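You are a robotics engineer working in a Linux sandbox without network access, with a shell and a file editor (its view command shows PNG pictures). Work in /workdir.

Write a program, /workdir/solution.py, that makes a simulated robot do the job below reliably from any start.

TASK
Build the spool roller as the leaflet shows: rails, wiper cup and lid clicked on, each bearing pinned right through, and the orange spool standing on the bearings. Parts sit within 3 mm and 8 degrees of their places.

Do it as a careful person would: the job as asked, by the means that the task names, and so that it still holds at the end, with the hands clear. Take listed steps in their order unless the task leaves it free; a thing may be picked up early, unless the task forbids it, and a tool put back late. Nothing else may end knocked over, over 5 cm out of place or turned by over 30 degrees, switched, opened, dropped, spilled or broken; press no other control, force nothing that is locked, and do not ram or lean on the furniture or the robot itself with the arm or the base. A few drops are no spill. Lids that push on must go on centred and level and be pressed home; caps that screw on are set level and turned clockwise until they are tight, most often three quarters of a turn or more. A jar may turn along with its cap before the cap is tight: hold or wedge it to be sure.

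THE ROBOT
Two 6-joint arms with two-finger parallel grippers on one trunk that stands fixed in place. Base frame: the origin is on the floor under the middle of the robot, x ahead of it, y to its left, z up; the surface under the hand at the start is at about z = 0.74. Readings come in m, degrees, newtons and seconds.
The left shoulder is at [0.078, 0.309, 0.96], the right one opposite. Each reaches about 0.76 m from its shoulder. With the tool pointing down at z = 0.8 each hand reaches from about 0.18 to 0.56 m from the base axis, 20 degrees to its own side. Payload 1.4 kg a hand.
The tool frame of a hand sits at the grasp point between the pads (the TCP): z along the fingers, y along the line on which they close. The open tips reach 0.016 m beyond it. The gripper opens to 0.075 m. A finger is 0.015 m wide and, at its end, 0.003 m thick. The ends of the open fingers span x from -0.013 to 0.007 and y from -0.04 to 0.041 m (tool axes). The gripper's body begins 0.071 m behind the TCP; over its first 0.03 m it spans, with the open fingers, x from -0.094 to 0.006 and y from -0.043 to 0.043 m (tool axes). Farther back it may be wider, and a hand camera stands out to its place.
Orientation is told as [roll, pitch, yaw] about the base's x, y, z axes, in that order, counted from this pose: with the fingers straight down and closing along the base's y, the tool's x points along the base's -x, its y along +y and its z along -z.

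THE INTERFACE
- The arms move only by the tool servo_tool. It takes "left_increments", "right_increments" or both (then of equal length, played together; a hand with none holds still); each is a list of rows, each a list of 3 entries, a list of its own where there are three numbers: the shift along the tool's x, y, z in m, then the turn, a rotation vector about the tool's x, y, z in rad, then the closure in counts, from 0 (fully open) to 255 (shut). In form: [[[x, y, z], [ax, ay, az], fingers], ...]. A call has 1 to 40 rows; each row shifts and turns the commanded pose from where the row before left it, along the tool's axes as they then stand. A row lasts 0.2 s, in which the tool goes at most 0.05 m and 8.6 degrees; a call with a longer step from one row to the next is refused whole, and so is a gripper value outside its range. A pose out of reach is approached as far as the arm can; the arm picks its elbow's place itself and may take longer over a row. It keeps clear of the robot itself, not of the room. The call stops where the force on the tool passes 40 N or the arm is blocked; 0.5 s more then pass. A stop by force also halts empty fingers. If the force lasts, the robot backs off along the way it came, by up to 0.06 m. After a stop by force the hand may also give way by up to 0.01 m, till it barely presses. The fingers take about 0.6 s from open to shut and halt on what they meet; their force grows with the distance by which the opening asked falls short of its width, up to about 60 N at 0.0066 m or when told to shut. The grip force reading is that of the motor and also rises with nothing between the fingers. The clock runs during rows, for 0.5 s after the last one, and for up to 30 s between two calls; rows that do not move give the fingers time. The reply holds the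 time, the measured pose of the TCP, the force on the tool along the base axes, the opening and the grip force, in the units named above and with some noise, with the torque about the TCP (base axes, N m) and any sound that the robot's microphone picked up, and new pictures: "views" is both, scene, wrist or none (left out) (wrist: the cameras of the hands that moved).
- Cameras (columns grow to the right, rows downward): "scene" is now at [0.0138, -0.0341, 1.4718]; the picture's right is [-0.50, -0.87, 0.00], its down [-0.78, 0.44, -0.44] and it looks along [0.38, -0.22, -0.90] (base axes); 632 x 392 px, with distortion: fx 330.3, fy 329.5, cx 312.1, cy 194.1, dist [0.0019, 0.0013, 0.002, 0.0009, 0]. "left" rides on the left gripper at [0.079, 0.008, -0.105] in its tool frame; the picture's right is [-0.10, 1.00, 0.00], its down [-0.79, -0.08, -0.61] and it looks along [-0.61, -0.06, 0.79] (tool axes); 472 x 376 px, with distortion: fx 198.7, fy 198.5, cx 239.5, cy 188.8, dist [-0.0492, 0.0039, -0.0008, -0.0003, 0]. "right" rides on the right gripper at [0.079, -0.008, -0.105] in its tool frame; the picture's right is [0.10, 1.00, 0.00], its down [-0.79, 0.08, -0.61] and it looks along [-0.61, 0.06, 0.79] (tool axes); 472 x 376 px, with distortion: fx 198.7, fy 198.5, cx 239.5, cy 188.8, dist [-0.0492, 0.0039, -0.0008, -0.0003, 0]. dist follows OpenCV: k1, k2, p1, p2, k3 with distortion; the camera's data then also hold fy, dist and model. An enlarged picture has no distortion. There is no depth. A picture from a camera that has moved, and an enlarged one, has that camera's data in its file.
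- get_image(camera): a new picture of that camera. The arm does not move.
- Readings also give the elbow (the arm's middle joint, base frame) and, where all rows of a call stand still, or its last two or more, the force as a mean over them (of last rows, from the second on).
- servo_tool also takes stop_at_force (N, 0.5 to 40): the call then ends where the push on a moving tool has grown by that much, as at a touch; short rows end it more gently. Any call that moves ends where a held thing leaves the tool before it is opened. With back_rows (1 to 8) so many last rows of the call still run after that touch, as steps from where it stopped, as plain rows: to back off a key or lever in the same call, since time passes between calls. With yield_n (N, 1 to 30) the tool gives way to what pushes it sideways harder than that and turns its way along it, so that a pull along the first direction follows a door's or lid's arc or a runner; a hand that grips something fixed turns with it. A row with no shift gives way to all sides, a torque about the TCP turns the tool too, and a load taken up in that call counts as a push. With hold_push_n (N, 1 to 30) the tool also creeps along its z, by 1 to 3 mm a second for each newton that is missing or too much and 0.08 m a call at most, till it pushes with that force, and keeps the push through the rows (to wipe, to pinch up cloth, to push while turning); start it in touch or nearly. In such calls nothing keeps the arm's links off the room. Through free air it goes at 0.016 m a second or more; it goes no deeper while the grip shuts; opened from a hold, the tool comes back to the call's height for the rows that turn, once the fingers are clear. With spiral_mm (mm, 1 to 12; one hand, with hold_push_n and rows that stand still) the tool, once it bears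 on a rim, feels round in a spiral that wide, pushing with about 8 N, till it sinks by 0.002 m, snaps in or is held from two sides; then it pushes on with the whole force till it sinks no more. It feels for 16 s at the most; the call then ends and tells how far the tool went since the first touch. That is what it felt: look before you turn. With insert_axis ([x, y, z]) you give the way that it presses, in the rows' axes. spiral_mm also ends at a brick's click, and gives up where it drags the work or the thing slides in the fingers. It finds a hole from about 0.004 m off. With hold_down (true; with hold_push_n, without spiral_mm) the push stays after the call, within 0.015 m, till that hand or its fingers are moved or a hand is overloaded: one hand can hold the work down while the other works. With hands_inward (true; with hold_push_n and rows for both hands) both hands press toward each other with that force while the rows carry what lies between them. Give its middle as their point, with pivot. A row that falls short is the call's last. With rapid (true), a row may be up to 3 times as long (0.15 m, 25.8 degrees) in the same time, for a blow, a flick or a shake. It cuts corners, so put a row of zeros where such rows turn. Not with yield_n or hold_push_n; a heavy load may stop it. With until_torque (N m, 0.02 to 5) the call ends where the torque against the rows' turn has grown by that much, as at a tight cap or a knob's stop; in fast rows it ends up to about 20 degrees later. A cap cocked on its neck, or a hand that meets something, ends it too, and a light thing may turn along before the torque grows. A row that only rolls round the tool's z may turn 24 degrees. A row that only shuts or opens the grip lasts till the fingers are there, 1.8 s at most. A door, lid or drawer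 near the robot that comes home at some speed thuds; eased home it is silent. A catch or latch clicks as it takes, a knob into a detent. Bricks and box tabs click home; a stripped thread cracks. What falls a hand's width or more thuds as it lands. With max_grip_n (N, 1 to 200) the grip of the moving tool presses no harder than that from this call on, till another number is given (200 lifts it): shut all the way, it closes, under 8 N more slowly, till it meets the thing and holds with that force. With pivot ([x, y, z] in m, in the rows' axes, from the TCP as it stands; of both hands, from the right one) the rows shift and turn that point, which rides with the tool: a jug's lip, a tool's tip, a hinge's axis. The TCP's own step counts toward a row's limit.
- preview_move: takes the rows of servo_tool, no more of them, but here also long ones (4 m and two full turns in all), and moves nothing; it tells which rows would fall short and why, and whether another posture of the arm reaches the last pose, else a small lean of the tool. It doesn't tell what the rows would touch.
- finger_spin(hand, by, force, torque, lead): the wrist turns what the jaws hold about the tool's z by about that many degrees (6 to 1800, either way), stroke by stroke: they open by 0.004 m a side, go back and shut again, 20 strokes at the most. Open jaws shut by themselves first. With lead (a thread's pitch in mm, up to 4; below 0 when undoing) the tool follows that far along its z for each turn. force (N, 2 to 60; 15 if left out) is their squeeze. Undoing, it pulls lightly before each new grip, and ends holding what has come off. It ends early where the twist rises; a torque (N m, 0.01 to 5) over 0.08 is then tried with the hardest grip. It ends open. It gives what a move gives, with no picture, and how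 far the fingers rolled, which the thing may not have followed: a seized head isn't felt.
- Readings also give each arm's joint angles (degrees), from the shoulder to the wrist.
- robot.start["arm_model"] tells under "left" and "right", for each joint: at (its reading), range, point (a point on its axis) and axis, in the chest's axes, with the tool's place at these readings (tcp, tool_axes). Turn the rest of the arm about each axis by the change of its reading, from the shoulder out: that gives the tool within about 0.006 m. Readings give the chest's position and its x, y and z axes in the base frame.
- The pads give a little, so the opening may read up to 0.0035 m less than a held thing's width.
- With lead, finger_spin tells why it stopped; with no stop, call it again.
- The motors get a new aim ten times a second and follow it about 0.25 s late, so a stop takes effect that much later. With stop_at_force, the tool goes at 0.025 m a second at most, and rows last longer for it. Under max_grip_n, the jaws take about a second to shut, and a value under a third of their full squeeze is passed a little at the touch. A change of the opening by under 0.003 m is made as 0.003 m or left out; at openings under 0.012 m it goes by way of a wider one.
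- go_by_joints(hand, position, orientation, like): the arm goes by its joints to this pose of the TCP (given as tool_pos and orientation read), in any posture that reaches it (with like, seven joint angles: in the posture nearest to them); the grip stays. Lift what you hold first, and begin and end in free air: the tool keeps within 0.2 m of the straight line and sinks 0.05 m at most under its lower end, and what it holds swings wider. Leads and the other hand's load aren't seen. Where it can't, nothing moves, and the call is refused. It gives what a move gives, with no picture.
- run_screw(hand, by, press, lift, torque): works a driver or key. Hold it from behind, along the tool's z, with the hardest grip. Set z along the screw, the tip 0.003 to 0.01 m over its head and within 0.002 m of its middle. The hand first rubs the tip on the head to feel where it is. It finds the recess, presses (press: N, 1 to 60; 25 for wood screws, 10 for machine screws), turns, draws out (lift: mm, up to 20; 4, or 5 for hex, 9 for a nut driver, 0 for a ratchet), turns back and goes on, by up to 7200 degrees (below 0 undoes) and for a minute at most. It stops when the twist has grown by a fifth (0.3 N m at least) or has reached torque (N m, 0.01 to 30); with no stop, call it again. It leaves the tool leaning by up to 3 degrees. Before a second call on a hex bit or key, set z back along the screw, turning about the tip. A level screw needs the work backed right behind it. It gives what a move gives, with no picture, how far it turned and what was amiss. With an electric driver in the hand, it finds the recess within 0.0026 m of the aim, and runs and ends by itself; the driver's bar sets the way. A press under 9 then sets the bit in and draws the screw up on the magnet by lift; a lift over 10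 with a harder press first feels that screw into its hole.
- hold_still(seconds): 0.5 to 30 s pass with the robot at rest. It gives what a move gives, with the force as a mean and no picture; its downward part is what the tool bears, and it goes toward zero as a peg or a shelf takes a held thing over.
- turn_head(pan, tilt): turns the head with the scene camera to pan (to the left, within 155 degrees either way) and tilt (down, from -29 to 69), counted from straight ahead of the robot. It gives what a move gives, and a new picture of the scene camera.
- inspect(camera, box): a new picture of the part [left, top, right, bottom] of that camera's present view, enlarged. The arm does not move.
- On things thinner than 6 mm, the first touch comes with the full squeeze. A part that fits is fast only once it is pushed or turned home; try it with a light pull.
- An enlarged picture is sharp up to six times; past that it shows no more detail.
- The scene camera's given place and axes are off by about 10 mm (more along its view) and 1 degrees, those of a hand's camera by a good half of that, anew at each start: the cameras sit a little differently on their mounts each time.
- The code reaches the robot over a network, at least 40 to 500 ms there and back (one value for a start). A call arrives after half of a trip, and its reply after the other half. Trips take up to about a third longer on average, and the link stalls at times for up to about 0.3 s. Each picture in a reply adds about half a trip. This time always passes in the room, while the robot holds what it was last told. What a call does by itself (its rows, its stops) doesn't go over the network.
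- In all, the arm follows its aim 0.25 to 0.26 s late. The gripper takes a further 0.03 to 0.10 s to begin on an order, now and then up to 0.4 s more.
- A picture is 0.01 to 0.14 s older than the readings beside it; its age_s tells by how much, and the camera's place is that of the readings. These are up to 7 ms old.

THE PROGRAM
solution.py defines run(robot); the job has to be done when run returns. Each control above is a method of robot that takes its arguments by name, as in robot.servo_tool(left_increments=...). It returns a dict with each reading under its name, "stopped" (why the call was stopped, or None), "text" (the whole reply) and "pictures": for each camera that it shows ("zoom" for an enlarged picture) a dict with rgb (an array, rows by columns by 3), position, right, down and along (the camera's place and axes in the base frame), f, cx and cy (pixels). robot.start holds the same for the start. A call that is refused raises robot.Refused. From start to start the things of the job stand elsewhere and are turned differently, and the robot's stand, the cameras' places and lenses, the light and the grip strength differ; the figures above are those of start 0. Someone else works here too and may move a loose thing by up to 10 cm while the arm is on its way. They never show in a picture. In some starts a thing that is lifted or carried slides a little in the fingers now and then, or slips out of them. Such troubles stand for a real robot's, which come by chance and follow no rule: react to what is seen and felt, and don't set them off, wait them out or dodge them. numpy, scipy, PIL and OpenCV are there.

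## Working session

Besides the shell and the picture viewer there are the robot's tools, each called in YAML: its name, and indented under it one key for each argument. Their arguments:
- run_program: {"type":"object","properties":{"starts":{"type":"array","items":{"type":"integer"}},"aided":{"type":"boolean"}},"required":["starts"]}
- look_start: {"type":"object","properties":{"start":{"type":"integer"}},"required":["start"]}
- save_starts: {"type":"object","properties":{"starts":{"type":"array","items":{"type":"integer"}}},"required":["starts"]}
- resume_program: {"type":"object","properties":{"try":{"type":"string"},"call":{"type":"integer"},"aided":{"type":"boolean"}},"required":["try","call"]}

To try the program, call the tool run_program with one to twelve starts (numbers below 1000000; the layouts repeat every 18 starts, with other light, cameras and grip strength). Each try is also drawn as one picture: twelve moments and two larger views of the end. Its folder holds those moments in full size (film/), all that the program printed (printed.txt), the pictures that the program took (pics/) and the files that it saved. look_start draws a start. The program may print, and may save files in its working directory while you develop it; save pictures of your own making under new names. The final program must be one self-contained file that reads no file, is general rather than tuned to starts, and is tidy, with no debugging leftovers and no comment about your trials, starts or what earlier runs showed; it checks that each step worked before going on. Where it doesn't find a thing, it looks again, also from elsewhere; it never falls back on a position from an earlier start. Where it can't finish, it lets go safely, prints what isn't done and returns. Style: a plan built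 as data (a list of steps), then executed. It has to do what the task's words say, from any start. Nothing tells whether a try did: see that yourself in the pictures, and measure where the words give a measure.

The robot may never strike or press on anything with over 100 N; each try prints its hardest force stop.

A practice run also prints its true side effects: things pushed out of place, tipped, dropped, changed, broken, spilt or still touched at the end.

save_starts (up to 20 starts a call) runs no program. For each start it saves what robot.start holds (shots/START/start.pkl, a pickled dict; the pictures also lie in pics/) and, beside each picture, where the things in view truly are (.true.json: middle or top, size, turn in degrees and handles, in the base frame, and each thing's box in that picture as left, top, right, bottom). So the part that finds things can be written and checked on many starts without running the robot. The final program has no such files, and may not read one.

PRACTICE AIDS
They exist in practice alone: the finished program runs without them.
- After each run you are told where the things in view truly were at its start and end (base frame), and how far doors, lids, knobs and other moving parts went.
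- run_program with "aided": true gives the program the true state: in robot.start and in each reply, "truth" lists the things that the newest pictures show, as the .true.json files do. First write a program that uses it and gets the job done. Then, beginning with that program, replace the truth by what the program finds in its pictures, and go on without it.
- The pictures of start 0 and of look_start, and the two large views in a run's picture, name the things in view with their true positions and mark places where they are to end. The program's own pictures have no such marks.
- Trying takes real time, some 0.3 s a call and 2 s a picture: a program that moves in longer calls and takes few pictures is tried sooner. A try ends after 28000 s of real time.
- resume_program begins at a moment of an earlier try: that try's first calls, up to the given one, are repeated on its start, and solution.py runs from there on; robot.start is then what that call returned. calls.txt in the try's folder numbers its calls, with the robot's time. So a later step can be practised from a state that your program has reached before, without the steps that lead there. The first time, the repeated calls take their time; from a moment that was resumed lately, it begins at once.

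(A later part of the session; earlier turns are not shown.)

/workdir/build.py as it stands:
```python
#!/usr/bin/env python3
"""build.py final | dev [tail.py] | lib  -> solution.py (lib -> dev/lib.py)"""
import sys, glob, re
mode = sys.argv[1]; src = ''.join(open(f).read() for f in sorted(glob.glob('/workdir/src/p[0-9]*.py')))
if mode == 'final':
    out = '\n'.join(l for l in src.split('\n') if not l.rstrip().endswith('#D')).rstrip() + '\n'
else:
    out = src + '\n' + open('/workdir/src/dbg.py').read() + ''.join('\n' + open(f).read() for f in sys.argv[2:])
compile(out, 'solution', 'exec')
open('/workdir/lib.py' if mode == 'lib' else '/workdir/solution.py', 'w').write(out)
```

```bash
cd /workdir && cat src/p6_reach.py; cat dev/t_stray.py dev/mk_stray.py dev/x_drop.py src/dbg.py
```

```text
# ---------------------------------------------------------------- choosing grips and ways

LOOK_BACK = 55      # mm that the hand stands back from a part to look at it
BACK_OFF = 40       # mm that it draws back after letting go
LIFT = 30           # mm that a part is lifted straight up
SLACK = 6           # mm between each open finger and the part
EASE = 2.5          # mm by which each finger at least leaves a part that is seated
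DETOUR = 2.5        # the cost of setting a part down on the way
SQUEEZING_BY = 10   # the cost of a way that leaves the hand no berth
CHEST = Shape().box((-200, 178), (-450, 450), (800, 868), 300), np.eye(4)


def clearance(points, bodies):
    """The least distance of points from the table, the robot's chest plate and the bodies."""
    least = points[:, 2].min() - TABLE
    for shape, T in (CHEST, *bodies):
        least = min(least, shape.distance(apply(inv(T), points)))
    return least


def hand_is_clear(poses, gap, bodies, margin=0):
    """Whether the hand keeps off everything; the farther from the fingertips, the wider the berth."""
    skin = hand_shape(round(gap), True).skin
    back = np.maximum(-skin[:, 2] / MM, -skin[:, 0] / MM - 20)
    return all(clearance(apply(np.array(poses), skin[zone]).reshape(-1, 3), bodies) >= (berth + margin) * MM
               for zone, berth in ((back <= 11, 1), ((back > 11) & (back <= 60), 2.5), (back > 60, 5)))


def drawing_back(T, length=BACK_OFF):
    return [T @ shift(z=-share * length) for share in (0, 0.2, 0.5, 1)]


def widest_opening(T, width, bodies):
    """The gap in mm to which the fingers can open round a part at a pose of the tool, and draw back."""
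    gaps = [width + 2 * e for e in (SLACK, 4.5, 3)]
    return next((gap for gap in gaps if hand_is_clear(drawing_back(T), gap, bodies)), width + 2 * EASE)


def awkwardness(arm, poses, lift=0 * EZ, back=0, force=0 * EZ):
    """The cost of tool poses from which an arm also has to lift, to stand back, and to press."""
    outline = np.vstack(hand_shape(20, True).hulls)
    tilt = angle(poses[..., :3, 2], -EZ)
    usable = tilt < 62
    usable[usable] = (poses[usable][:, 2, :3] @ outline.T).min(1) + poses[usable][:, 2, 3] > TABLE
    costs, poses = np.full(usable.shape, np.inf), poses[usable]
    if len(poses):
        q, lifted, behind = arm.joints_for(np.array([poses, moved(poses, lift), poses @ shift(z=-back)]))
        room = arm.chain.room(np.array([q, lifted, behind])).min(0)
        room = np.minimum(room, arm.chain.room(q + arm.lean_into(q, force)) + 3)
        wrist, elbow = np.degrees(q[:, 4:]) / (60, 120), np.degrees(q[:, 2] - arm.chain.bend)
        cost = (tilt[usable] / 30) ** 2 + 3 * np.exp(-room.clip(0) / 5) + (wrist ** 2).sum(1) + np.exp((30 - elbow) / 8)
        costs[usable] = np.where(room > 2.5, cost, np.inf)
    return costs


def cheapest(poses, costs, way, gap, bodies):
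    """The cheapest of the tool's poses whose way is clear; a tight one only if there is no other."""
    for (margin, extra), k in product(((0, 0), (-2.5, SQUEEZING_BY)), np.argsort(costs)[:24]):
        if np.isfinite(costs[k]) and hand_is_clear(way(poses[k]), gap, bodies, margin):
            return costs[k] + extra, poses[k]
    return np.inf, None


def best_pick(arm, kind, place, grip, bodies, rolls=(0,)):
    """The cost and the tool's pose for taking a part from a place, or for setting it down there."""
    poses = (place @ kind.symmetries @ inv(grip.hold))[:, None] @ shift(z=4) @ turn(EX, rolls) @ shift(z=-4)
    costs = awkwardness(arm, poses, LIFT * MM * EZ, LOOK_BACK) + np.abs(rolls) / 7
    return cheapest(poses.reshape(-1, 4, 4), costs.ravel(), lambda T: drawing_back(T, LOOK_BACK),
                    grip.width + 2 * SLACK, bodies)


def best_fitting(arm, seat, frame, grip, bodies):
    """The cost and the tool's pose for putting a held part on its seat."""
    way_in = frame[:3, :3] @ seat.way_in
    poses = frame @ seat.pose @ seat.symmetries @ inv(grip.hold)
    out, end = seat.stand_off(frame), -way_in * seat.let_go * MM
    costs = awkwardness(arm, poses, out, BACK_OFF, way_in * 25 * seat.clicks)
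    return cheapest(poses, costs, lambda T: [moved(T, out), *drawing_back(moved(T, end))],
                    grip.width + 2 * EASE, bodies)


def best_pinch(arm, seat, frame, out, higher, bodies):
    """The cost and the tool's pose for straddling a rail and the head of a pin that is out by some mm.
    The hand is rolled a little, so that the inner fingertip stays above the pin's tip, and it may be
    raised by some mm more."""
    middle = frame @ pose(p=seat.pose[:3, 3]) @ shift(y=seat.side * (out + PIN_HEAD - RAIL_WIDTH) / 2)
    poses = middle @ turn(EY, -np.array(LEANS)) @ turn(EX, -6 * seat.side) @ FINGERS_DOWN @ shift(z=-19.8 - higher)
    return cheapest(poses, awkwardness(arm, poses, back=BACK_OFF), drawing_back,
                    RAIL_WIDTH + PIN_HEAD + out + 10, bodies)


def vantage(arm, target, height, turned, bodies):
    """A pose in free air from which the hand's camera sees the bench around a target."""
    lean, roll, yaw = turned
    way = (target - arm.chain.origin) * (1, 1, 0)
    spot = arm.chain.origin + unit(way) * np.clip(np.linalg.norm(way) - 0.06, 0.28, 0.39 + 0.003 * lean)
    T = (pose(p=(*spot[:2], TABLE + height * MM)) @ turn(EZ, np.degrees(np.arctan2(way[1], way[0])))
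         @ turn(EY, -lean) @ turn(EX, roll * SIDES[arm.side]) @ turn(EZ, yaw * SIDES[arm.side]) @ FINGERS_DOWN)
    while T[2, 3] < TABLE + 0.22 and not hand_is_clear([T], WIDE_OPEN, bodies, 24):
        T = moved(T, 0.02 * EZ)
    return T


def meeting(holder, viewer, hold, spot, bodies):
    """Tool poses, low over the bench, at which one hand shows the underside of a part to the other's camera."""
    side = SIDES[holder.side]
    for height, yaw, back in product((80, 110, 140, 180), (20, 35, 5), (0, 40)):
        frame = pose(p=spot) @ shift(-back, 40 * side, height) @ turn(EZ, -side * yaw)
        shown = frame @ turn(EX, -65 * side) @ inv(hold)
        looking = frame @ shift(y=-75 * side, z=-5) @ turn(EZ, 90 * side) @ turn(EY, -52) @ FINGERS_DOWN
        if all(arm.chain.room(arm.joints_for(T)) > 6 and hand_is_clear([T], gap, bodies, 16)
               for arm, T, gap in ((holder, shown, 30), (viewer, looking, WIDE_OPEN))):
            return shown, looking
    raise Trouble("the hands have no room to meet")


def free_spots(arms, part, bounds, bodies):
    """A few places on the mat, well apart, where both arms can reach a part that is set down."""
    xs, ys = (np.arange(low + 0.035, high - 0.035, 0.02) for low, high in bounds.T)
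    spots = np.array([(x, y, TABLE) for x, y in product(xs, ys) if x > 0.27])
    ground = np.vstack([apply(T, shape.skin) for shape, T in bodies])[:, :2]
    room = KDTree(ground).query(spots[:, :2])[0] - part.kind.size / 2
    reach = np.max([np.linalg.norm((spots - arm.chain.origin)[:, :2], axis=1) for arm in arms], 0)
    merit = np.minimum(room, 0.045) - 0.5 * reach.clip(0.42) - 0.05 * np.linalg.norm(spots - part.middle, axis=1)
    chosen = []
    for k in np.argsort(-merit):
        if len(chosen) < 6 and room[k] > 8 * MM and all(np.linalg.norm(spots[k] - s) > 0.07 for s in chosen):
            chosen.append(spots[k])
    return chosen


def stopping_places(kind, spots, lean=0):
    return [moved(turn(EZ, yaw) @ kind.resting(rest, lean), spot) for spot in spots for rest in kind.rests
            if rest.steady and not rest.holder for yaw in rest.yaws[::2]]


@dataclass
class Carry:
    cost: float
    part: Part
    arm: Arm
    grip: Grip
    stop: np.ndarray        # where the part is set down to be taken anew, or None if it goes to its seat
    topples: bool           # it is left leaning there, to fall onto its face
    mishaps: int = 0


def cheapest_carry(carries):
    return min(filter(None, carries), key=lambda carry: carry.cost, default=None)


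def plan_carry(arms, part, seat, frame, bodies, spots=(), leans=(0,)):
    """The first carry of the cheapest route from a part's place to its seat, or None. On the way the part
    may be set down at the spots, with any of the leans. Places and grips form a graph; a link's cost is
    first guessed without regard to obstacles, and checked once it is used."""
    kind = part.kind
    hands = [(arm, g) for arm in arms for g in kind.grips if spots or g.for_fitting]
    leaving = [part.pose] + [stop for lean in leans for stop in stopping_places(kind, spots, lean)]
    upright = len(stopping_places(kind, spots))
    settled = [0] + list(range(1, upright + 1)) * len(leans)
    turned = np.array(leaving)[:, None] @ kind.symmetries[::1 + len(kind.symmetries) // 36]
    guesses = np.array([awkwardness(arm, turned @ inv(g.hold), LIFT * MM * EZ, LOOK_BACK).min(1) for arm, g in hands])
    count, end = len(leaving), len(leaving) + len(hands)
    links = np.full((end + 1, end + 1), np.inf)
    links[:count, count:end] = [0.01 + g.cost for _, g in hands]
    links[count:end, 1:count] = DETOUR * (1 + (np.arange(1, count) > upright))
    links[count:end, end] = [0.01 if g.for_fitting else np.inf for _, g in hands]
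    hopes = np.zeros_like(links)
    hopes[:count, count:end], hopes[count:end, :count] = guesses.T[settled], guesses

    def true_cost(a, b):
        arm, g = hands[(a if a >= count else b) - count]
        if b == end:
            return max(best_fitting(arm, seat, frame, replace(g, hold=g.hold @ turn(EZ, key)), bodies)[0]
                       for key in range(0, 90 if seat.keyed else 1, 15))
        place = leaving[b if a >= count else settled[a]]
        return best_pick(arm, kind, place, g, bodies, (0,) if a else kind.rolls)[0]

    checked = set()
    while len(checked) < 600:
        costs, before = dijkstra(links + hopes, indices=0, return_predecessors=True)
        if not np.isfinite(costs[end]):
            break
        route = [end]
        while route[0]:
            route.insert(0, before[route[0]])
        unchecked = [link for link in zip(route, route[1:]) if link not in checked]
        if not unchecked:
            stop = None if route[2] == end else leaving[route[2]]
            log("   route", route, len(checked))  #D
            return Carry(costs[end], part, *hands[route[1] - count], stop, upright < route[2] < end)
        link = unchecked[-1] if unchecked[-1][1] == end else unchecked[0]
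        hopes[link] = true_cost(*link)
        checked.add(link)
    log("   no route", len(checked))  #D
    return None


def way_through_air(arm, goal, load, bodies):
    """Postures from where the arm is to the goal, as low as keeps the hand and its load clear."""
    skin = np.vstack([hand_shape(round(arm.gap), True).skin, *(apply(T, s.skin) for s, T in load)])
    ends = np.array([arm.q, arm.joints_for(goal)])
    if not arm.chain.room(ends[1]) > -1:
        raise Trouble("a place is out of the arm's reach")
    up = np.zeros((2, 6))
    up[:, 1:3] = EZ @ np.linalg.pinv(arm.chain.levers(ends)[:, 1:3], rcond=0.05)
    at_ends = [clearance(apply(T, skin), bodies) for T in arm.pose_at(ends)]
    best, widest = None, -np.inf
    for rise in ((0, 0), (20, 20), (40, 40), (0, 60), (60, 0), (70, 70), (40, 120), (120, 40), (120, 120), (180, 180)):
        tops = np.clip(ends + up * np.array(rise)[:, None] * MM, arm.chain.low + 0.03, arm.chain.high - 0.03)
        corners = [ends[0], *tops, ends[1]]
        way = np.vstack([np.linspace(a, b, int(np.abs((b - a) * STIFFNESS ** 0.5).max() / 0.3) + 2)[1:]
                         for a, b in zip(corners, corners[1:]) if np.abs(b - a).max() > 1e-6] or ends[1:])
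        poses = arm.pose_at(way)
        from_ends = np.linalg.norm(poses[:, None, :3, 3] - arm.pose_at(ends)[:, :3, 3], axis=2)
        wanted = np.minimum((at_ends + 0.15 * from_ends).min(1) - 1.5 * MM, (28 if load else 20) * MM)
        spare = np.inf
        for T, need in zip(poses, wanted):
            spare = min(spare, clearance(apply(T, skin), bodies) - need)
            if spare < widest:
                break
        if spare > widest:
            best, widest = way, spare
        if widest >= 0:
            break
    log("   way rise", rise, "spare %.1f" % (widest / MM), len(best))  #D
    return best


import sys; sys.path.insert(0,'/workdir/dev')
from data import *
import lib
lib.DBG['out']=open('/tmp/stray.log','w')
K={k.name:k for k in KINDS}; ims=[]
for s in (343,344,346,347,348,349,350,353,318):
    d=pickle.load(open('/tmp/stray_%d.pkl'%s,'rb')); v=d['view']; kind=K[d['kind']]
    b=Bench(); b.base=d['base']; b.holders=d['holders']; b.fixtures=d['fixtures']; b.bounds=d['bounds']; b.loose=[Part(K[n],T) for n,T in d['loose']]
    for x in PLAN[:d['n']]: b.built[x]=x.pose
    t=time.time(); known=b.bodies(); lib.log('==',s)
    spots=strange_spots(v,kind,b.bodies(holders=False),b.bounds); best=None
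    for px in spots:
        f=stray_poses(v,kind,px,b.bodies())
        print(s,kind.name,np.round((px-b.base[:3,3])/MM),[('%.2f'%x.score,np.round((x.part.middle-b.base[:3,3])/MM).tolist(),np.round(x.part.pose[:3,2],1).tolist()) for x in f[:2]],'%.0fs'%(time.time()-t))
        if best is None or f[0].score>best.score: best=f[0]; strange=lib.DBG['strange']
    im=overlay(v,[best.part.body],[],colour=(255,0,255)); c=v.pixels(best.part.middle).astype(int)
    st=v.rgb[...,::-1].copy(); st[...,2]=np.maximum(st[...,2]*.5,strange*850); st[...,:2]//=2
    crop=lambda im:cv2.resize(cv2.getRectSubPix(im,(150,130) if kind is not RAIL else (240,208),tuple(map(float,c))),(300,260),interpolation=cv2.INTER_CUBIC)
    ims.append(np.hstack([crop(im),crop(st)]))
cv2.imwrite('/tmp/m.png',np.vstack([np.hstack(ims[k:k+3]) for k in (0,3,6)]))
"""Rebuilds the last head view of the runs with the known bodies, for the stray finder."""
import sys; sys.path.insert(0,'/workdir/dev')
from data import *
import lib
lib.DBG['out']=open('/dev/null','w'); lib.keep_head=lambda v:None
CASES={343:(5,BEARING),344:(9,PIN),346:(0,RAIL),347:(5,BEARING),348:(5,BEARING),349:(5,BEARING),350:(9,PIN),353:(0,RAIL),318:(11,PLUG)}
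for s,(n,kind) in CASES.items():
    folder='/workdir/runs/039_start%d'%s
    nums=lambda pat:sorted(int(f.split('/')[-1].split('_')[0]) for f in glob.glob(folder+'/pics/*_%s.png'%pat)); zooms=nums('zoom'); heads=[k for k in nums('scene') if k and k+1 in zooms and k+2 in zooms]
    def replay(k):
        r=Replay(folder); r.files=[f for f in r.files if int(f.split('/')[-1].split('_')[0])>=k]; r.files.sort(key=lambda f:int(f.split('/')[-1].split('_')[0])); return r
    job=Job.__new__(Job); b=job.bench=Bench(); job.robot=replay(heads[0])
    v=job.head_view(0); wanted=[BASE]+[x.kind for x in PLAN]; b.search(v,wanted,[],0)
    def pan(k):
        p=pic(glob.glob(folder+'/pics/%03d_scene.png'%k)[0]); return abs(p['along'][1])
    last=[k for k in heads if pan(k)<.1][-1]
    job.robot=replay(last); v=job.head_view(0)
    for x in PLAN[:n]: b.built[x]=x.pose
    b.loose=[]; b.find_base(v)
    wanted=[x.kind for x in PLAN[n:]]; wanted.remove(kind); b.search(v,wanted,[],0)
    print(s,kind.name,[k.name for k in wanted],b.base[:3,3])
    pickle.dump(dict(view=v,kind=kind.name,base=b.base,n=n,loose=[(p.kind.name,p.pose) for p in b.loose],holders=b.holders,fixtures=b.fixtures,bounds=b.bounds),open('/tmp/stray_%d.pkl'%s,'wb'))

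# ---- experiment: the fingers open at random moments
ATTEMPTS = 4
X = dict(job=None, rng=None, drops={}, stage=None)
def slip(arm, why):
    job = X['job']; X['drops'].pop(DBG['tag'])
    T = arm.pose @ job.carry.grip.hold
    log('DROP', DBG['tag'], why, 'from', (apply(T, job.carry.part.kind.centre) - job.bench.base[:3, 3]) / MM, 't', DBG['t'])
    arm.set_fingers(min(arm.gap + 12, 75), arm.squeeze); arm.play([arm.aim] * 3); arm.set_fingers(0, arm.squeeze)
    r = job.robot.get_image(camera='scene')
    log('   gap after', arm.gap)
_init, _lift, _follow, _line_up, _head = Job.__init__, Job.lift, Arm.follow, Job.line_up, Job.head_view
def init(self, robot):
    _init(self, robot); X['job'] = self
    rng = X['rng'] = np.random.default_rng(int(robot.start['pictures']['scene']['rgb'].sum()))
    for seat in PLAN:
        if rng.random() < SHARE.get(seat.kind.name, 0): X['drops'][seat.name] = rng.choice(['lift', 'travel', 'standoff', 'mouth'], p=STAGES)
    log('DROPS', X['drops'])
def lift(self):
    if X['drops'].get(DBG['tag']) == 'lift':
        arm = self.carry.arm; arm.move(moved(arm.pose, X['rng'].uniform(10, 30) * MM * EZ)); slip(arm, 'lift')
    _lift(self)
def follow(self, way, pace=1.0):
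    job = X['job']; stage = X['drops'].get(DBG['tag'])
    if job.carry and job.carry.arm is self and stage == 'travel' and len(way) > 8:
        k = X['rng'].integers(1, len(way) - 1); _follow(self, way[:k], pace); slip(self, 'travel %d/%d' % (k, len(way))); way = way[k:]
    return _follow(self, way, pace)
_look = Job.look_at_work
def look_at_work(self, arm, point, zoom=WIDE):
    if self.carry and X['drops'].get(DBG['tag']) == 'standoff':
        slip(arm, 'standoff'); self.check_grip()
    return _look(self, arm, point, zoom)
def line_up(self, seat):
    T = _line_up(self, seat)
    if X['drops'].get(DBG['tag']) == 'mouth':
        slip(self.carry.arm, 'mouth'); self.check_grip()
    return T
def head_view(self, pan):
    view = _head(self, pan)
    if pan == 0 and self.bench.base is not None:
        name = DBG['tag'].split()[-1]
        for t in self.robot.get_image(camera='scene').get('truth') or []:
            if name in t['name']: log('TRUTH', t['name'], (np.array(t['centre']) - self.bench.base[:3, 3]) / MM, 'yaw', t.get('yaw'), 'tilt', t.get('tilt'))
    return view
Job.__init__, Job.lift, Arm.follow, Job.line_up, Job.head_view, Job.look_at_work = init, lift, follow, line_up, head_view, look_at_work
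SHARE = dict(rail=.2, bearing=.2, pin=.25, cup=.4, plug=.5, lid=.6, spool=.9); STAGES = [.2, .5, .15, .15]
import pickle, os, time
np.set_printoptions(precision=2, suppress=True, linewidth=200)
DBG = dict(out=None, n=0, views=[], moves=[], calls=0, tag='', t=0, fits=0, truth=None, strains=[])
def log(*a):
    if DBG['out'] is None: DBG['out'] = open('log.txt', 'w')
    print(*a, file=DBG['out'], flush=True)
def log_reply(arm, reply):
    DBG['t'] = reply['time_s']; DBG['last'] = {k: v for k, v in reply.items() if k != 'pictures'}
    DBG['moves'].append((arm.side, arm.aim.copy(), arm.q.copy(), reply[arm.side + '_ft_force'], arm.gap, DBG['tag']))
    extra = [l for l in reply['text'].split('\n') if l and not l.startswith(('left_', 'right_', 'left joints', 'right joints', 'chest', 'head', 'time_s', 'truth', 'stops so far'))]
    if extra or reply['stopped']: log('   !!', reply['time_s'], reply['stopped'], extra)
def keep_view(view, arm, reply):
    DBG['n'] += 1; view.n = DBG['n']; DBG['fits'] = 0
    if reply.get('truth'): DBG['truth'] = reply['truth']
    os.makedirs('v', exist_ok=True)
    side = getattr(arm, 'side', 'head')
    pickle.dump(dict(picture=reply['pictures']['zoom'], T=view.T.copy(), side=side, tag=DBG['tag'], tool=getattr(arm, 'pose', None), gap=getattr(arm, 'gap', None), truth=reply.get('truth')), open('v/%03d.pkl' % view.n, 'wb'))
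    log('  view', view.n, side, DBG['tag'], 't', DBG['t'], 'call', DBG['calls'])
def overlay(view, bodies, others, im=None, colour=(0, 0, 255)):
    im = view.rgb[..., ::-1].copy() if im is None else im
    for a in view.pixels(visible_edges(view, bodies, others, 5)[0]): cv2.circle(im, tuple(np.round(a * 16).astype(int)), 8, colour, -1, cv2.LINE_AA, 4)
    return im
SHAPES = {}
def shape_id(s):
    if id(s) not in SHAPES:
        SHAPES[id(s)] = (len(SHAPES), s); pickle.dump(s.__dict__, open('v/shape%d.pkl' % SHAPES[id(s)][0], 'wb'))
    return SHAPES[id(s)][0]
def show_fit(view, bodies, others, frame, best, doubt):
    log('   fit match %.2f n %d surprise %.1f' % (best.match, best.count, best.surprise), untwist(inv(frame) @ best.change @ frame) / spread(1, 1))
    if not hasattr(view, 'n'): return
    view.drawn = overlay(view, [(s, best.change @ T) for s, T in bodies], others, getattr(view, 'drawn', None), [(0, 0, 255), (255, 0, 255), (0, 255, 255)][DBG['fits'] % 3])
    pickle.dump(dict(T=view.T, bodies=[(shape_id(s), T) for s, T in bodies], others=[(shape_id(s), T) for s, T in others], frame=frame, doubt=doubt, change=best.change, match=best.match), open('v/%03d_fit%d.pkl' % (view.n, DBG['fits']), 'wb'))
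    DBG['fits'] += 1
    cv2.imwrite('v/%03d.png' % view.n, view.drawn)
def save_view(view): cv2.imwrite('v/%03d.png' % view.n, getattr(view, 'drawn', view.rgb[..., ::-1]))
class Counted:
    def __init__(s, robot): s.robot = robot; s.start = robot.start; s.Refused = robot.Refused
    def __getattr__(s, name):
        if name in ('robot',) or name.startswith('__'): raise AttributeError(name)
        f = getattr(s.robot, name)
        def call(**kw):
            DBG['calls'] += 1
            return f(**kw)
        return call
    def __getstate__(s): return {}
def checkpoint(job, name):
    DBG['tag'] = name; log('==', name, 't', DBG['t'], 'call', DBG['calls'])
def keep_head(view):
    DBG['n'] += 1; os.makedirs('v', exist_ok=True); cv2.imwrite('v/%03d_head.png' % DBG['n'], view.rgb[..., ::-1]); log('  head view', DBG['n'])
```

```bash
cd /workdir && cat src/p3_arm.py
```

```text
# ---------------------------------------------------------------- arms

STIFFNESS = np.array([80, 80, 80, 10, 10, 10.0])                  # N m per radian of each joint
FRICTION = np.radians([0.28, 0.25, 0.13, 0.15, 0.25, 0.25])        # how far each joint trails its aim
PLAY = np.radians(0.13)                                            # slack in the first joint's gear
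SAG = np.array([0, -0.02, 0.03, -0.05, 0, 0])                      # flex per metre of lever
ERROR_SIZES = np.r_[[0.04] * 6, [0.015] * 3, [0.012] * 2, spread(1.2, 0.5)]
FINGERS_DOWN = turn(EY, 180)
REAL_JOINTS = [0, 1, 3, 4, 5, 6]
WIDE_OPEN = 75
STRIDE = 2.5                                                       # mm that a part is fed in at a time
MOST_STRAIN = 12                                                   # mm that it may stay behind its aim
HARDEST_PUSH = 32                                                  # newtons


def dragged(drag, step):
    """Where joints stand within their friction, from -1 to 1, after a step."""
    return drag + (np.sign(step) - drag) * (1 - np.exp(-(step / np.radians(0.4)) ** 2))


def likeliest_opening(way, blocked):
    """The mm across a way at which an opening most likely lies, given the places where a part did not enter."""
    spots = np.vstack([circle((0, 0, 0), way, radius, 12) for radius in (0, 0.6, 1.2, 1.8, 2.4)])
    apart = ((spots[:, None] - np.reshape(blocked, (-1, 3))) ** 2).sum(2)
    return spots[(np.log(1 - 0.5 * np.exp(-apart / 1.3)).sum(1) - (spots ** 2).sum(1) / 2).argmax()]


class Chain:
    """An arm's nominal kinematics, with the joints counted alike for both arms."""

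    def __init__(self, model, chest):
        axes, points = (np.array(model[key])[REAL_JOINTS] for key in ("axis", "point"))
        mirror = np.sign(axes[0, 2])
        self.signs, self.zero = np.array([mirror, 1, 1, 1, mirror, mirror]), np.array([0, 0, 0, 0, 90, 0])
        self.low, self.high = np.sort(np.radians(self.signs * (np.array(model["range"])[REAL_JOINTS].T - self.zero)), 0)
        self.origin = np.array(chest) + np.r_[points[0, :2], points[1, 2]]
        wrist = points[4] + axes[4] * ((points[3] - points[4]) @ axes[4])
        links = np.diff([np.r_[points[0, :2], points[1, 2]], *points[1:4], wrist], axis=0)
        self.lengths = np.linalg.norm(links, axis=1)
        self.bend = np.radians(model["at"][1] + model["at"][3] - angle(links[2], EZ))
        self.tip = np.array(model["tool_axes"]) @ (model["tcp"] - wrist)

    def reading(self, q):
        return np.insert(np.degrees(q) * self.signs + self.zero, 2, 0).tolist()

    def frames(self, q):
        """The tool's pose, and a point on and the direction of each joint's axis."""
        q = np.moveaxis(np.asarray(q), -1, 0)[..., None]
        out, side = np.cos(q[0]) * EX + np.sin(q[0]) * EY, np.cos(q[0]) * EY - np.sin(q[0]) * EX
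        points = [self.origin + 0 * out]
        for length, pitch in zip(self.lengths, (np.pi / 2, q[1], q[1] + q[2] - self.bend, q[1] + q[2] + q[3])):
            points.append(points[-1] + length * (np.sin(pitch) * out + np.cos(pitch) * EZ))
        R = spin(q[0] * EZ) @ spin(pitch * EY) @ spin(q[4] * EX)
        axes = [EZ + 0 * out, side, side, side, R[..., 0], R[..., 2]]
        R = R @ spin(q[5] * EZ)
        return pose(R, points[-1] + R @ self.tip), np.stack(points + points[-1:], -2), np.stack(axes, -2)

    def forward(self, q):
        return self.frames(q)[0]

    def levers(self, q, point=None):
        """How the tool's centre, or another point of it, moves with each joint."""
        T, points, axes = self.frames(q)
        return np.cross(axes, (T[..., :3, 3] if point is None else point)[..., None, :] - points)

    def inverse(self, T):
        """The joints for poses of the tool; not a number where the arm is too short."""
        wrist = T[..., :3, 3] - T[..., :3, :3] @ self.tip - self.origin
        heading = np.arctan2(wrist[..., 1], wrist[..., 0])
        R = spin(-heading[..., None] * EZ) @ T[..., :3, :3]
        pitch = np.arctan2(R[..., 0, 2], R[..., 2, 2]) % (2 * np.pi)
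        offset, upper, fore, hand = self.lengths
        out = np.hypot(wrist[..., 0], wrist[..., 1]) - offset - hand * np.sin(pitch)
        up = wrist[..., 2] - hand * np.cos(pitch)
        cosine = (out ** 2 + up ** 2 - upper ** 2 - fore ** 2) / (2 * upper * fore)
        elbow = np.arccos(np.where(np.abs(cosine) < 0.985, cosine, np.nan))
        shoulder = np.arctan2(out, up) - np.arctan2(fore * np.sin(elbow), upper + fore * np.cos(elbow))
        return np.stack([heading, shoulder, elbow + self.bend, pitch - shoulder - elbow - self.bend,
                         -np.arcsin(R[..., 1, 2].clip(-1, 1)), np.arctan2(R[..., 1, 0], R[..., 1, 1])], -1)

    def room(self, q):
        """Degrees left to the nearest joint limit."""
        return np.nan_to_num(np.degrees(np.minimum(q - self.low, self.high - q).min(-1)), nan=-90)


class Arm:
    """One arm with its camera. Poses are the true ones, in the frame that the mat gives."""

    def __init__(self, robot, side):
        self.robot, self.side, self.picture = robot, side, robot.start["pictures"][side]
        self.chain = Chain(robot.start["arm_model"][side], robot.start["chest position"])
        self.q = self.aim = self.motors = self.chain.inverse(self.read_pose(robot.start))
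        self.given_mount = inv(self.read_pose(robot.start)) @ camera_pose(self.picture)
        self.mount, self.cast = self.given_mount, None
        self.errors, self.local, self.sightings = np.zeros(len(ERROR_SIZES)), np.eye(4), []
        self.drag = np.zeros(6)
        self.bias = np.zeros(6)         # how far each joint rests from its aim, friction aside
        self.burden = 0                 # the weight in newtons of what the hand holds
        self.closure, self.gap, self.squeeze, self.in_step = 0, WIDE_OPEN, 200, False
        self.clicks = 0                 # how many more snaps than pops it has heard

    # ---- where the arm is

    def read_pose(self, reply):
        R = Rotation.from_euler("xyz", reply[self.side + "_orientation"], degrees=True).as_matrix()
        return pose(R, reply[self.side + "_tool_pos"]) @ FINGERS_DOWN

    def note(self, motors):
        q = np.r_[np.clip(self.q[0], motors[0] - PLAY, motors[0] + PLAY), motors[1:]]
        self.drag, self.q, self.motors = dragged(self.drag, q - self.q), q, motors

    def listen(self, reply):
        heard = str(reply.get("heard"))
        self.clicks += heard.count("snap") - heard.count("pop")

    def read(self, reply):
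        self.note(self.chain.inverse(self.read_pose(reply)))
        self.gap = reply[self.side + "_finger_gap"] / MM
        self.listen(reply)
        log_reply(self, reply)  #D

    def flex(self, q, errors):
        return errors[:6] + (SAG + np.r_[0, errors[6:9], 0, 0]) * self.chain.levers(q)[..., 2]

    def model(self, q, errors):
        return moved(self.chain.forward(q + self.flex(q, errors)), np.r_[errors[9:11], 0]) @ twist(errors[11:])

    def pose_at(self, q):
        return self.model(q, self.errors) @ self.local

    @property
    def pose(self):
        return self.pose_at(self.q)

    def miss(self, T, point):
        """The mm by which a point that rides with the tool is off the place that it has at the pose T."""
        return (apply(self.pose @ inv(T), point) - point) / MM

    def joints_for(self, T):
        true = self.chain.inverse(moved(T @ inv(twist(self.errors[11:]) @ self.local), -np.r_[self.errors[9:11], 0]))
        safe = np.nan_to_num(true)
        return true - self.flex(safe - self.flex(safe, self.errors), self.errors)

    def strain(self, offsets):
        """The mm by which offsets of the joints would shift the tool."""
        return np.linalg.norm(offsets @ self.chain.levers(self.q)) / MM

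    def lean_into(self, q, force, point=None):
        """How far the joints' aims must lie beyond them for the tool to press with a force."""
        return self.chain.levers(np.nan_to_num(q), point) @ force / STIFFNESS

    def lag(self, q, drag):
        """How far the joints stay behind their aims for their friction and the hand's burden."""
        return FRICTION * drag + self.lean_into(q, self.burden * EZ)

    def learn(self, seen):
        """Takes in a sighting of the tool's true pose and fits the arm's errors to all sightings."""
        self.sightings.append((self.q, seen))
        joints, poses = map(np.array, zip(*self.sightings[-40:]))
        for _ in range(3):
            trials = self.errors + 1e-5 * np.eye(len(self.errors) + 1, len(self.errors), -1)
            misses = np.array([untwist(inv(self.model(joints, e)) @ poses) for e in trials]) / spread(0.8, 0.2)
            miss, J = misses[0].ravel(), (misses[1:] - misses[0]).reshape(len(self.errors), -1).T / 1e-5
            weights = 1 / np.sqrt(1 + (miss / 3) ** 2)
            self.errors = self.errors - np.linalg.solve(J.T * weights @ J + np.diag(ERROR_SIZES ** -2),
                                                        J.T * weights @ miss + self.errors / ERROR_SIZES ** 2)
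        self.local = inv(self.model(self.q, self.errors)) @ seen

    # ---- looking

    def look(self, point, zoom):
        direction = apply(inv(self.pose @ self.mount), point)
        reply = self.robot.inspect(camera=self.side, box=picture_box(self.picture, direction, zoom))
        view = View(reply["pictures"]["zoom"], self.cast)
        self.cast = view.cast
        self.listen(reply)
        self.note(self.chain.inverse(view.T @ inv(self.given_mount)))
        view.T = self.pose @ self.mount
        keep_view(view, self, reply)  #D
        return view

    def take_bearings(self, view, origin, landmarks):
        """Corrects the view and the arm's pose by the mat's lines. While the arm is little known,
        landmarks tell which of the mat's cells is which."""
        unknown = len(self.sightings) < 3
        T = locate_on_mat(view, origin, (15 if unknown else 5) * MM)
        if T is None:
            return
        if unknown:
            points, tangents = visible_edges(view, landmarks, [self.hand()])
            if len(points) < 100:
                return
            view.T, steps = T, CELL * np.array([(x, y, 0) for x, y in product(range(-2, 3), repeat=2)])
            support = edge_support(view, points - steps[:, None], tangents, 2)
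            log("   cell", steps[support.argmax()], np.sort(support)[-3:])  #D
            T = moved(T, steps[support.argmax()])
        view.T = T
        self.learn(T @ inv(self.mount))
        log("   learn", self.side, "local", untwist(self.local) / spread(1, 1))  #D

    def correct(self, view, change):
        """Takes it that things which seem to have changed so in the view have not, but the hand has."""
        view.T = inv(change) @ view.T
        self.local = self.local @ inv(self.pose) @ inv(change) @ self.pose

    def hand(self, whole=False):
        return hand_shape(round(self.gap), whole), self.pose

    def find_fingers(self):
        """Measures where the camera sits, from the outline of the open fingers."""
        view = self.look(apply(self.pose, -8 * MM * EZ), 2.2)
        frame = pose(view.T[:3, :3], self.pose[:3, 3])
        found = fit(view, [(finger_outline(self.gap), self.pose)], [], frame, spread((4, 4, 7), 0.3), seeds=8)
        if found.match > 0.6:
            self.mount = inv(found.change @ self.pose) @ view.T
        return found.match > 0.6

    # ---- moving

    def play(self, aims, pace=1.0, **options):
        """Leads the joints' aims through a list of postures; tells whether all of it was played."""
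        if np.isnan(aims).any():
            return False
        rows, last = [], self.chain.forward(self.aim)
        for aim in aims:
            aim = np.clip(aim, self.chain.low + 0.01, self.chain.high - 0.01)
            way = np.linspace(self.aim, aim, 9)
            steps = untwist(inv(self.chain.forward(way[:-1])) @ self.chain.forward(way[1:])) / spread(30, 6.5)
            count = int(8 * np.linalg.norm(steps.reshape(-1, 3), axis=1).max() / pace) + 1
            for T in self.chain.forward(np.linspace(self.aim, aim, count + 1)[1:]):
                step = untwist(inv(last) @ T).tolist()
                rows.append([step[:3], step[3:], self.closure])
                last = T
            self.aim = aim
        for first in range(0, len(rows), 40):
            reply = self.robot.servo_tool(**{self.side + "_increments": rows[first:first + 40]}, **options)
            self.read(reply)
            if reply["stopped"] or " short" in reply["text"]:
                self.aim, self.bias, self.in_step = self.q, np.zeros(6), False
                return False
        return True

    def get_in_step(self):
        """After a stop the robot's own aim is only roughly known: in free air, gives it a new one."""
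        if self.in_step:
            return
        aim = np.clip(self.q, self.chain.low + 0.03, self.chain.high - 0.03)
        T = self.chain.forward(aim) @ inv(FINGERS_DOWN)
        with suppress(self.robot.Refused):
            self.read(self.robot.go_by_joints(
                hand=self.side, position=T[:3, 3].tolist(), like=self.chain.reading(aim),
                orientation=Rotation.from_matrix(T[:3, :3]).as_euler("xyz", degrees=True).tolist()))
            self.aim, self.bias, self.in_step = aim, np.zeros(6), True

    def aims_along(self, way):
        """Aims that carry the joints through the postures in spite of their lag."""
        aims, q, drag = [], self.q, self.drag
        for goal in way:
            drag = dragged(drag, goal - q)
            self.bias = self.bias * np.exp(-self.strain(goal - q) / 120)
            aims.append(goal + self.bias + self.lag(goal, drag))
            q = goal
        return aims

    def is_free(self):
        """Learns by how much the joints stay behind their aims; tells whether that is as little as in free air."""
        behind = self.aim - self.q - self.lag(self.q, self.drag)
        free = self.strain(behind) < MOST_STRAIN
        self.bias = behind * free
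        DBG['strains'].append(self.strain(behind))  #D
        if not free: log("   held up", behind @ self.chain.levers(self.q) / MM)  #D
        return free

    def follow(self, way, pace=1.0):
        """Goes through postures in free air; tells whether nothing held the arm up."""
        return self.play(self.aims_along(way), pace) and self.is_free()

    def move(self, T, pace=1.0):
        """Moves the tool along a straight line."""
        start = self.pose
        x = untwist(inv(start) @ T)
        count = int(max(np.linalg.norm(x[:3]) / (12 * MM), np.linalg.norm(x[3:]) / 0.08)) + 1
        way = self.joints_for(start @ twist(np.linspace(0, 1, count + 1)[1:, None] * x))
        if self.chain.room(way).min() < -1.5:
            raise Trouble("a straight move leaves the arm's reach")
        return self.follow(way, pace)

    def aim_shifted(self, offset):
        return self.aim + np.diff(self.joints_for(moved(self.pose, [0 * offset, offset])), axis=0)[0]

    def nudge(self, offset):
        aim = self.aim_shifted(0.7 * offset)
        heading = np.sign(aim[0] - self.aim[0]) * min(1, abs(aim[0] - self.aim[0]) / np.radians(0.06))
        aim[0] += 0.7 * (PLAY * heading - abs(heading) * (self.motors[0] - self.q[0]))
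        return self.play([aim]) and self.is_free()

    def settle(self, T, point, tolerance, tries):
        """Moves to a pose and corrects until a point there is within the tolerance (mm along x, y, z).
        Tells whether the way was free."""
        free = is_near(self.pose, T, 2.5, 0.8) or self.move(T)
        for _ in range(tries):
            miss = self.miss(T, point)
            log("   settle", miss)  #D
            if not free or np.linalg.norm(miss / tolerance) < 1:
                break
            free = self.nudge(-miss * MM)
        return free

    def feed(self, T, point, way, rim, goal, slack, twisting):
        """Feeds a held part along a way towards the pose T, in short steps that each steer it back onto
        the line. Where it sticks it is wiggled, and then drawn back and tried anew, a little to one side
        if it has not entered, which it does at rim mm from T. Tells whether it has come to goal mm from T,
        or sticks within slack of that."""
        ring = circle((0, 0, 0), way, 1, 5)
        fading = np.minimum(1, np.arange(8, 0, -1) / 4)[:, None]
        line, blocked, stalls, steered, tries = T, [], 0, 0, 0
        for k in range(70):
            miss = self.miss(line, point)
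            left, strain = -miss @ way, self.strain(self.aim - self.q - self.bias - self.lag(self.q, 0))
            outside = left > rim - 1.2
            log("   feed left %.1f" % left, self.miss(T, point) + left * way, "strain %.1f" % strain, "stalls", stalls, "rot", untwist(self.pose @ inv(T))[3:] * 57.3)  #D
            if left < goal + (slack + 0.5 * tries) * (stalls > 1):
                return True
            if outside and stalls:
                blocked.append(self.miss(T, point) + left * way)
            if strain > MOST_STRAIN or stalls > (2 if outside else 6):
                rim, stalls, steered, tries = max(rim, left + 0.3), 0, 0, tries + 1
                line = moved(T, likeliest_opening(way, blocked) * MM) if outside else line
                if tries > 5 or not self.move(moved(line, -way * (left + 3.5) * MM)):
                    break
                continue
            astray = left > rim + 1.2 and np.linalg.norm(miss + left * way) > 0.8 and steered < 4
            step = 1.2 if outside and stalls else min(STRIDE, left - goal + 1.5)
            if astray or stalls and strain > 0.6 * MOST_STRAIN:
                step = 0.3
            here, ahead = self.joints_for(moved(line, -np.outer((left, left - step), way) * MM))
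            aims = [self.aim + 0.6 * (here - self.q) + ahead - here]
            if stalls:
                wiggle = ring[(np.arange(8) + k) % 5] * fading
                poses = moved(self.chain.forward(aims[0]), wiggle * min(4, 1.5 + stalls) * MM)
                aims = [*self.chain.inverse(poses @ turn(EZ, twisting * wiggle @ ring[0])), *aims]
            if not self.play(aims):
                break
            reached = -self.miss(T, point) @ way
            stalls = stalls + 1 if reached < rim + 1.2 and left - reached < (0.8 if stalls else 0.4 * step) else 0
            steered += astray
        return -self.miss(T, point) @ way < goal + slack + 1.3

    def press(self, T, force, point, steps=1):
        """Aims at a pose, and beyond it so that a point there presses with a force."""
        q = self.joints_for(T)
        goal = self.aims_along([q])[0] + self.lean_into(q, force, point)
        return self.play(np.linspace(self.aim, goal, steps + 1)[1:])

    def click(self, T, point, way, clicks):
        """Presses harder and harder until it has heard so many clicks, and eases off; tells whether it has."""
        for force in range(5, HARDEST_PUSH + 1, 3):
            if self.clicks >= clicks or not self.press(T, way * force, point, 2):
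                break
            log("   press", force, self.miss(T, point), DBG["last"][self.side + "_ft_force"])  #D
        self.press(T, 0 * way, point, 4)
        return self.clicks >= clicks

    def set_fingers(self, gap, squeeze=200, offset=0 * EZ):
        """Brings the fingers to a gap in mm (0 shuts them), with at most the squeeze in newtons,
        while the hand shifts by the offset."""
        self.closure = round(255 * (1 - min(gap, WIDE_OPEN) / WIDE_OPEN))
        options = {"max_grip_n": squeeze} if squeeze != self.squeeze else {}
        self.squeeze = squeeze
        self.play([self.aim_shifted(offset) if offset.any() else self.aim] * 2, **options)
```

```bash
cd /workdir && python3 build.py lib && sed -i "s/v=d\['view'\];/v=d['view']; v.__dict__.pop('masks',None);/" dev/t_stray.py && cd dev && time python3 t_stray.py
```

```text
343 bearing [64. 46. 20.] [('0.65', [65.0, 47.0, 14.0], [0.0, 1.0, -0.0]), ('0.65', [65.0, 47.0, 14.0], [-0.0, -1.0, 0.0])] 8s
343 bearing [135.  22.  20.] [('0.39', [148.0, 24.0, 13.0], [0.8, 0.0, 0.6]), ('0.39', [148.0, 25.0, 13.0], [-0.8, -0.0, -0.6])] 14s
343 bearing [127. 256.  20.] [('0.39', [127.0, 261.0, 13.0], [-0.8, -0.0, -0.6]), ('0.39', [127.0, 261.0, 13.0], [0.8, 0.0, 0.6])] 21s
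344 pin [-28. 220.  20.] [('0.36', [-27.0, 229.0, 21.0], [-0.2, -0.2, 0.9]), ('0.36', [-24.0, 229.0, 21.0], [-0.3, -0.3, 0.9])] 5s
346 rail [13.  3. 20.] [('0.71', [26.0, -0.0, 25.0], [-0.0, 1.0, 0.3]), ('0.70', [26.0, -0.0, 25.0], [-0.0, 1.0, 0.3])] 8s
347 bearing [51.  1. 20.] [('0.51', [58.0, 2.0, 25.0], [-0.1, -1.0, -0.1]), ('0.51', [58.0, 2.0, 25.0], [0.1, 1.0, 0.1])] 7s
348 bearing [-56.  11.  20.] [('0.57', [-56.0, 10.0, 20.0], [0.3, 0.2, 0.9]), ('0.57', [-56.0, 9.0, 20.0], [-0.3, -0.2, -0.9])] 7s
348 bearing [144.  64.  20.] [('0.44', [145.0, 65.0, 13.0], [-0.8, -0.1, -0.6]), ('0.44', [144.0, 68.0, 13.0], [-0.8, -0.1, -0.6])] 14s
348 bearing [131. 151.  20.] [('0.38', [132.0, 146.0, 13.0], [-0.8, -0.1, -0.6]), ('0.38', [141.0, 153.0, 13.0], [0.8, 0.1, 0.6])] 21s
349 bearing [ 80. 114.  20.] [('0.00', [90.0, 117.0, 3.0], [0.0, 0.0, -1.0]), ('0.00', [90.0, 117.0, 3.0], [-0.0, -0.0, 1.0])] 7s
350 pin [  4. 175.  20.] [('0.63', [11.0, 176.0, 12.0], [0.3, -0.9, 0.4]), ('0.46', [9.0, 178.0, 12.0], [0.7, -0.3, -0.6])] 6s
350 pin [159. 269.  20.] [('0.24', [168.0, 281.0, 16.0], [-0.5, 0.4, 0.7]), ('0.21', [168.0, 279.0, 13.0], [-0.3, -0.9, 0.4])] 11s
350 pin [147. 142.  20.] [('0.21', [161.0, 152.0, 12.0], [0.2, -0.7, -0.6]), ('0.19', [156.0, 158.0, 16.0], [-0.6, -0.5, 0.7])] 17s
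353 rail [23. 20. 20.] [('0.85', [20.0, 20.0, 36.0], [-0.0, 0.0, 1.0]), ('0.84', [20.0, 20.0, 36.0], [0.0, 0.0, 1.0])] 9s
318 plug [-66.  -3.  20.] [('0.59', [-69.0, -4.0, 49.0], [0.8, -0.6, -0.3]), ('0.58', [-70.0, -4.0, 49.0], [-0.8, 0.6, 0.3])] 4s
318 plug [-163.  -64.   20.] [('0.00', [-166.0, -56.0, 33.0], [-0.3, 0.1, 1.0]), ('0.00', [-166.0, -56.0, 33.0], [0.3, -0.1, -1.0])] 9s
real	1m47.226s
user	1m46.031s
sys	0m1.316s
```

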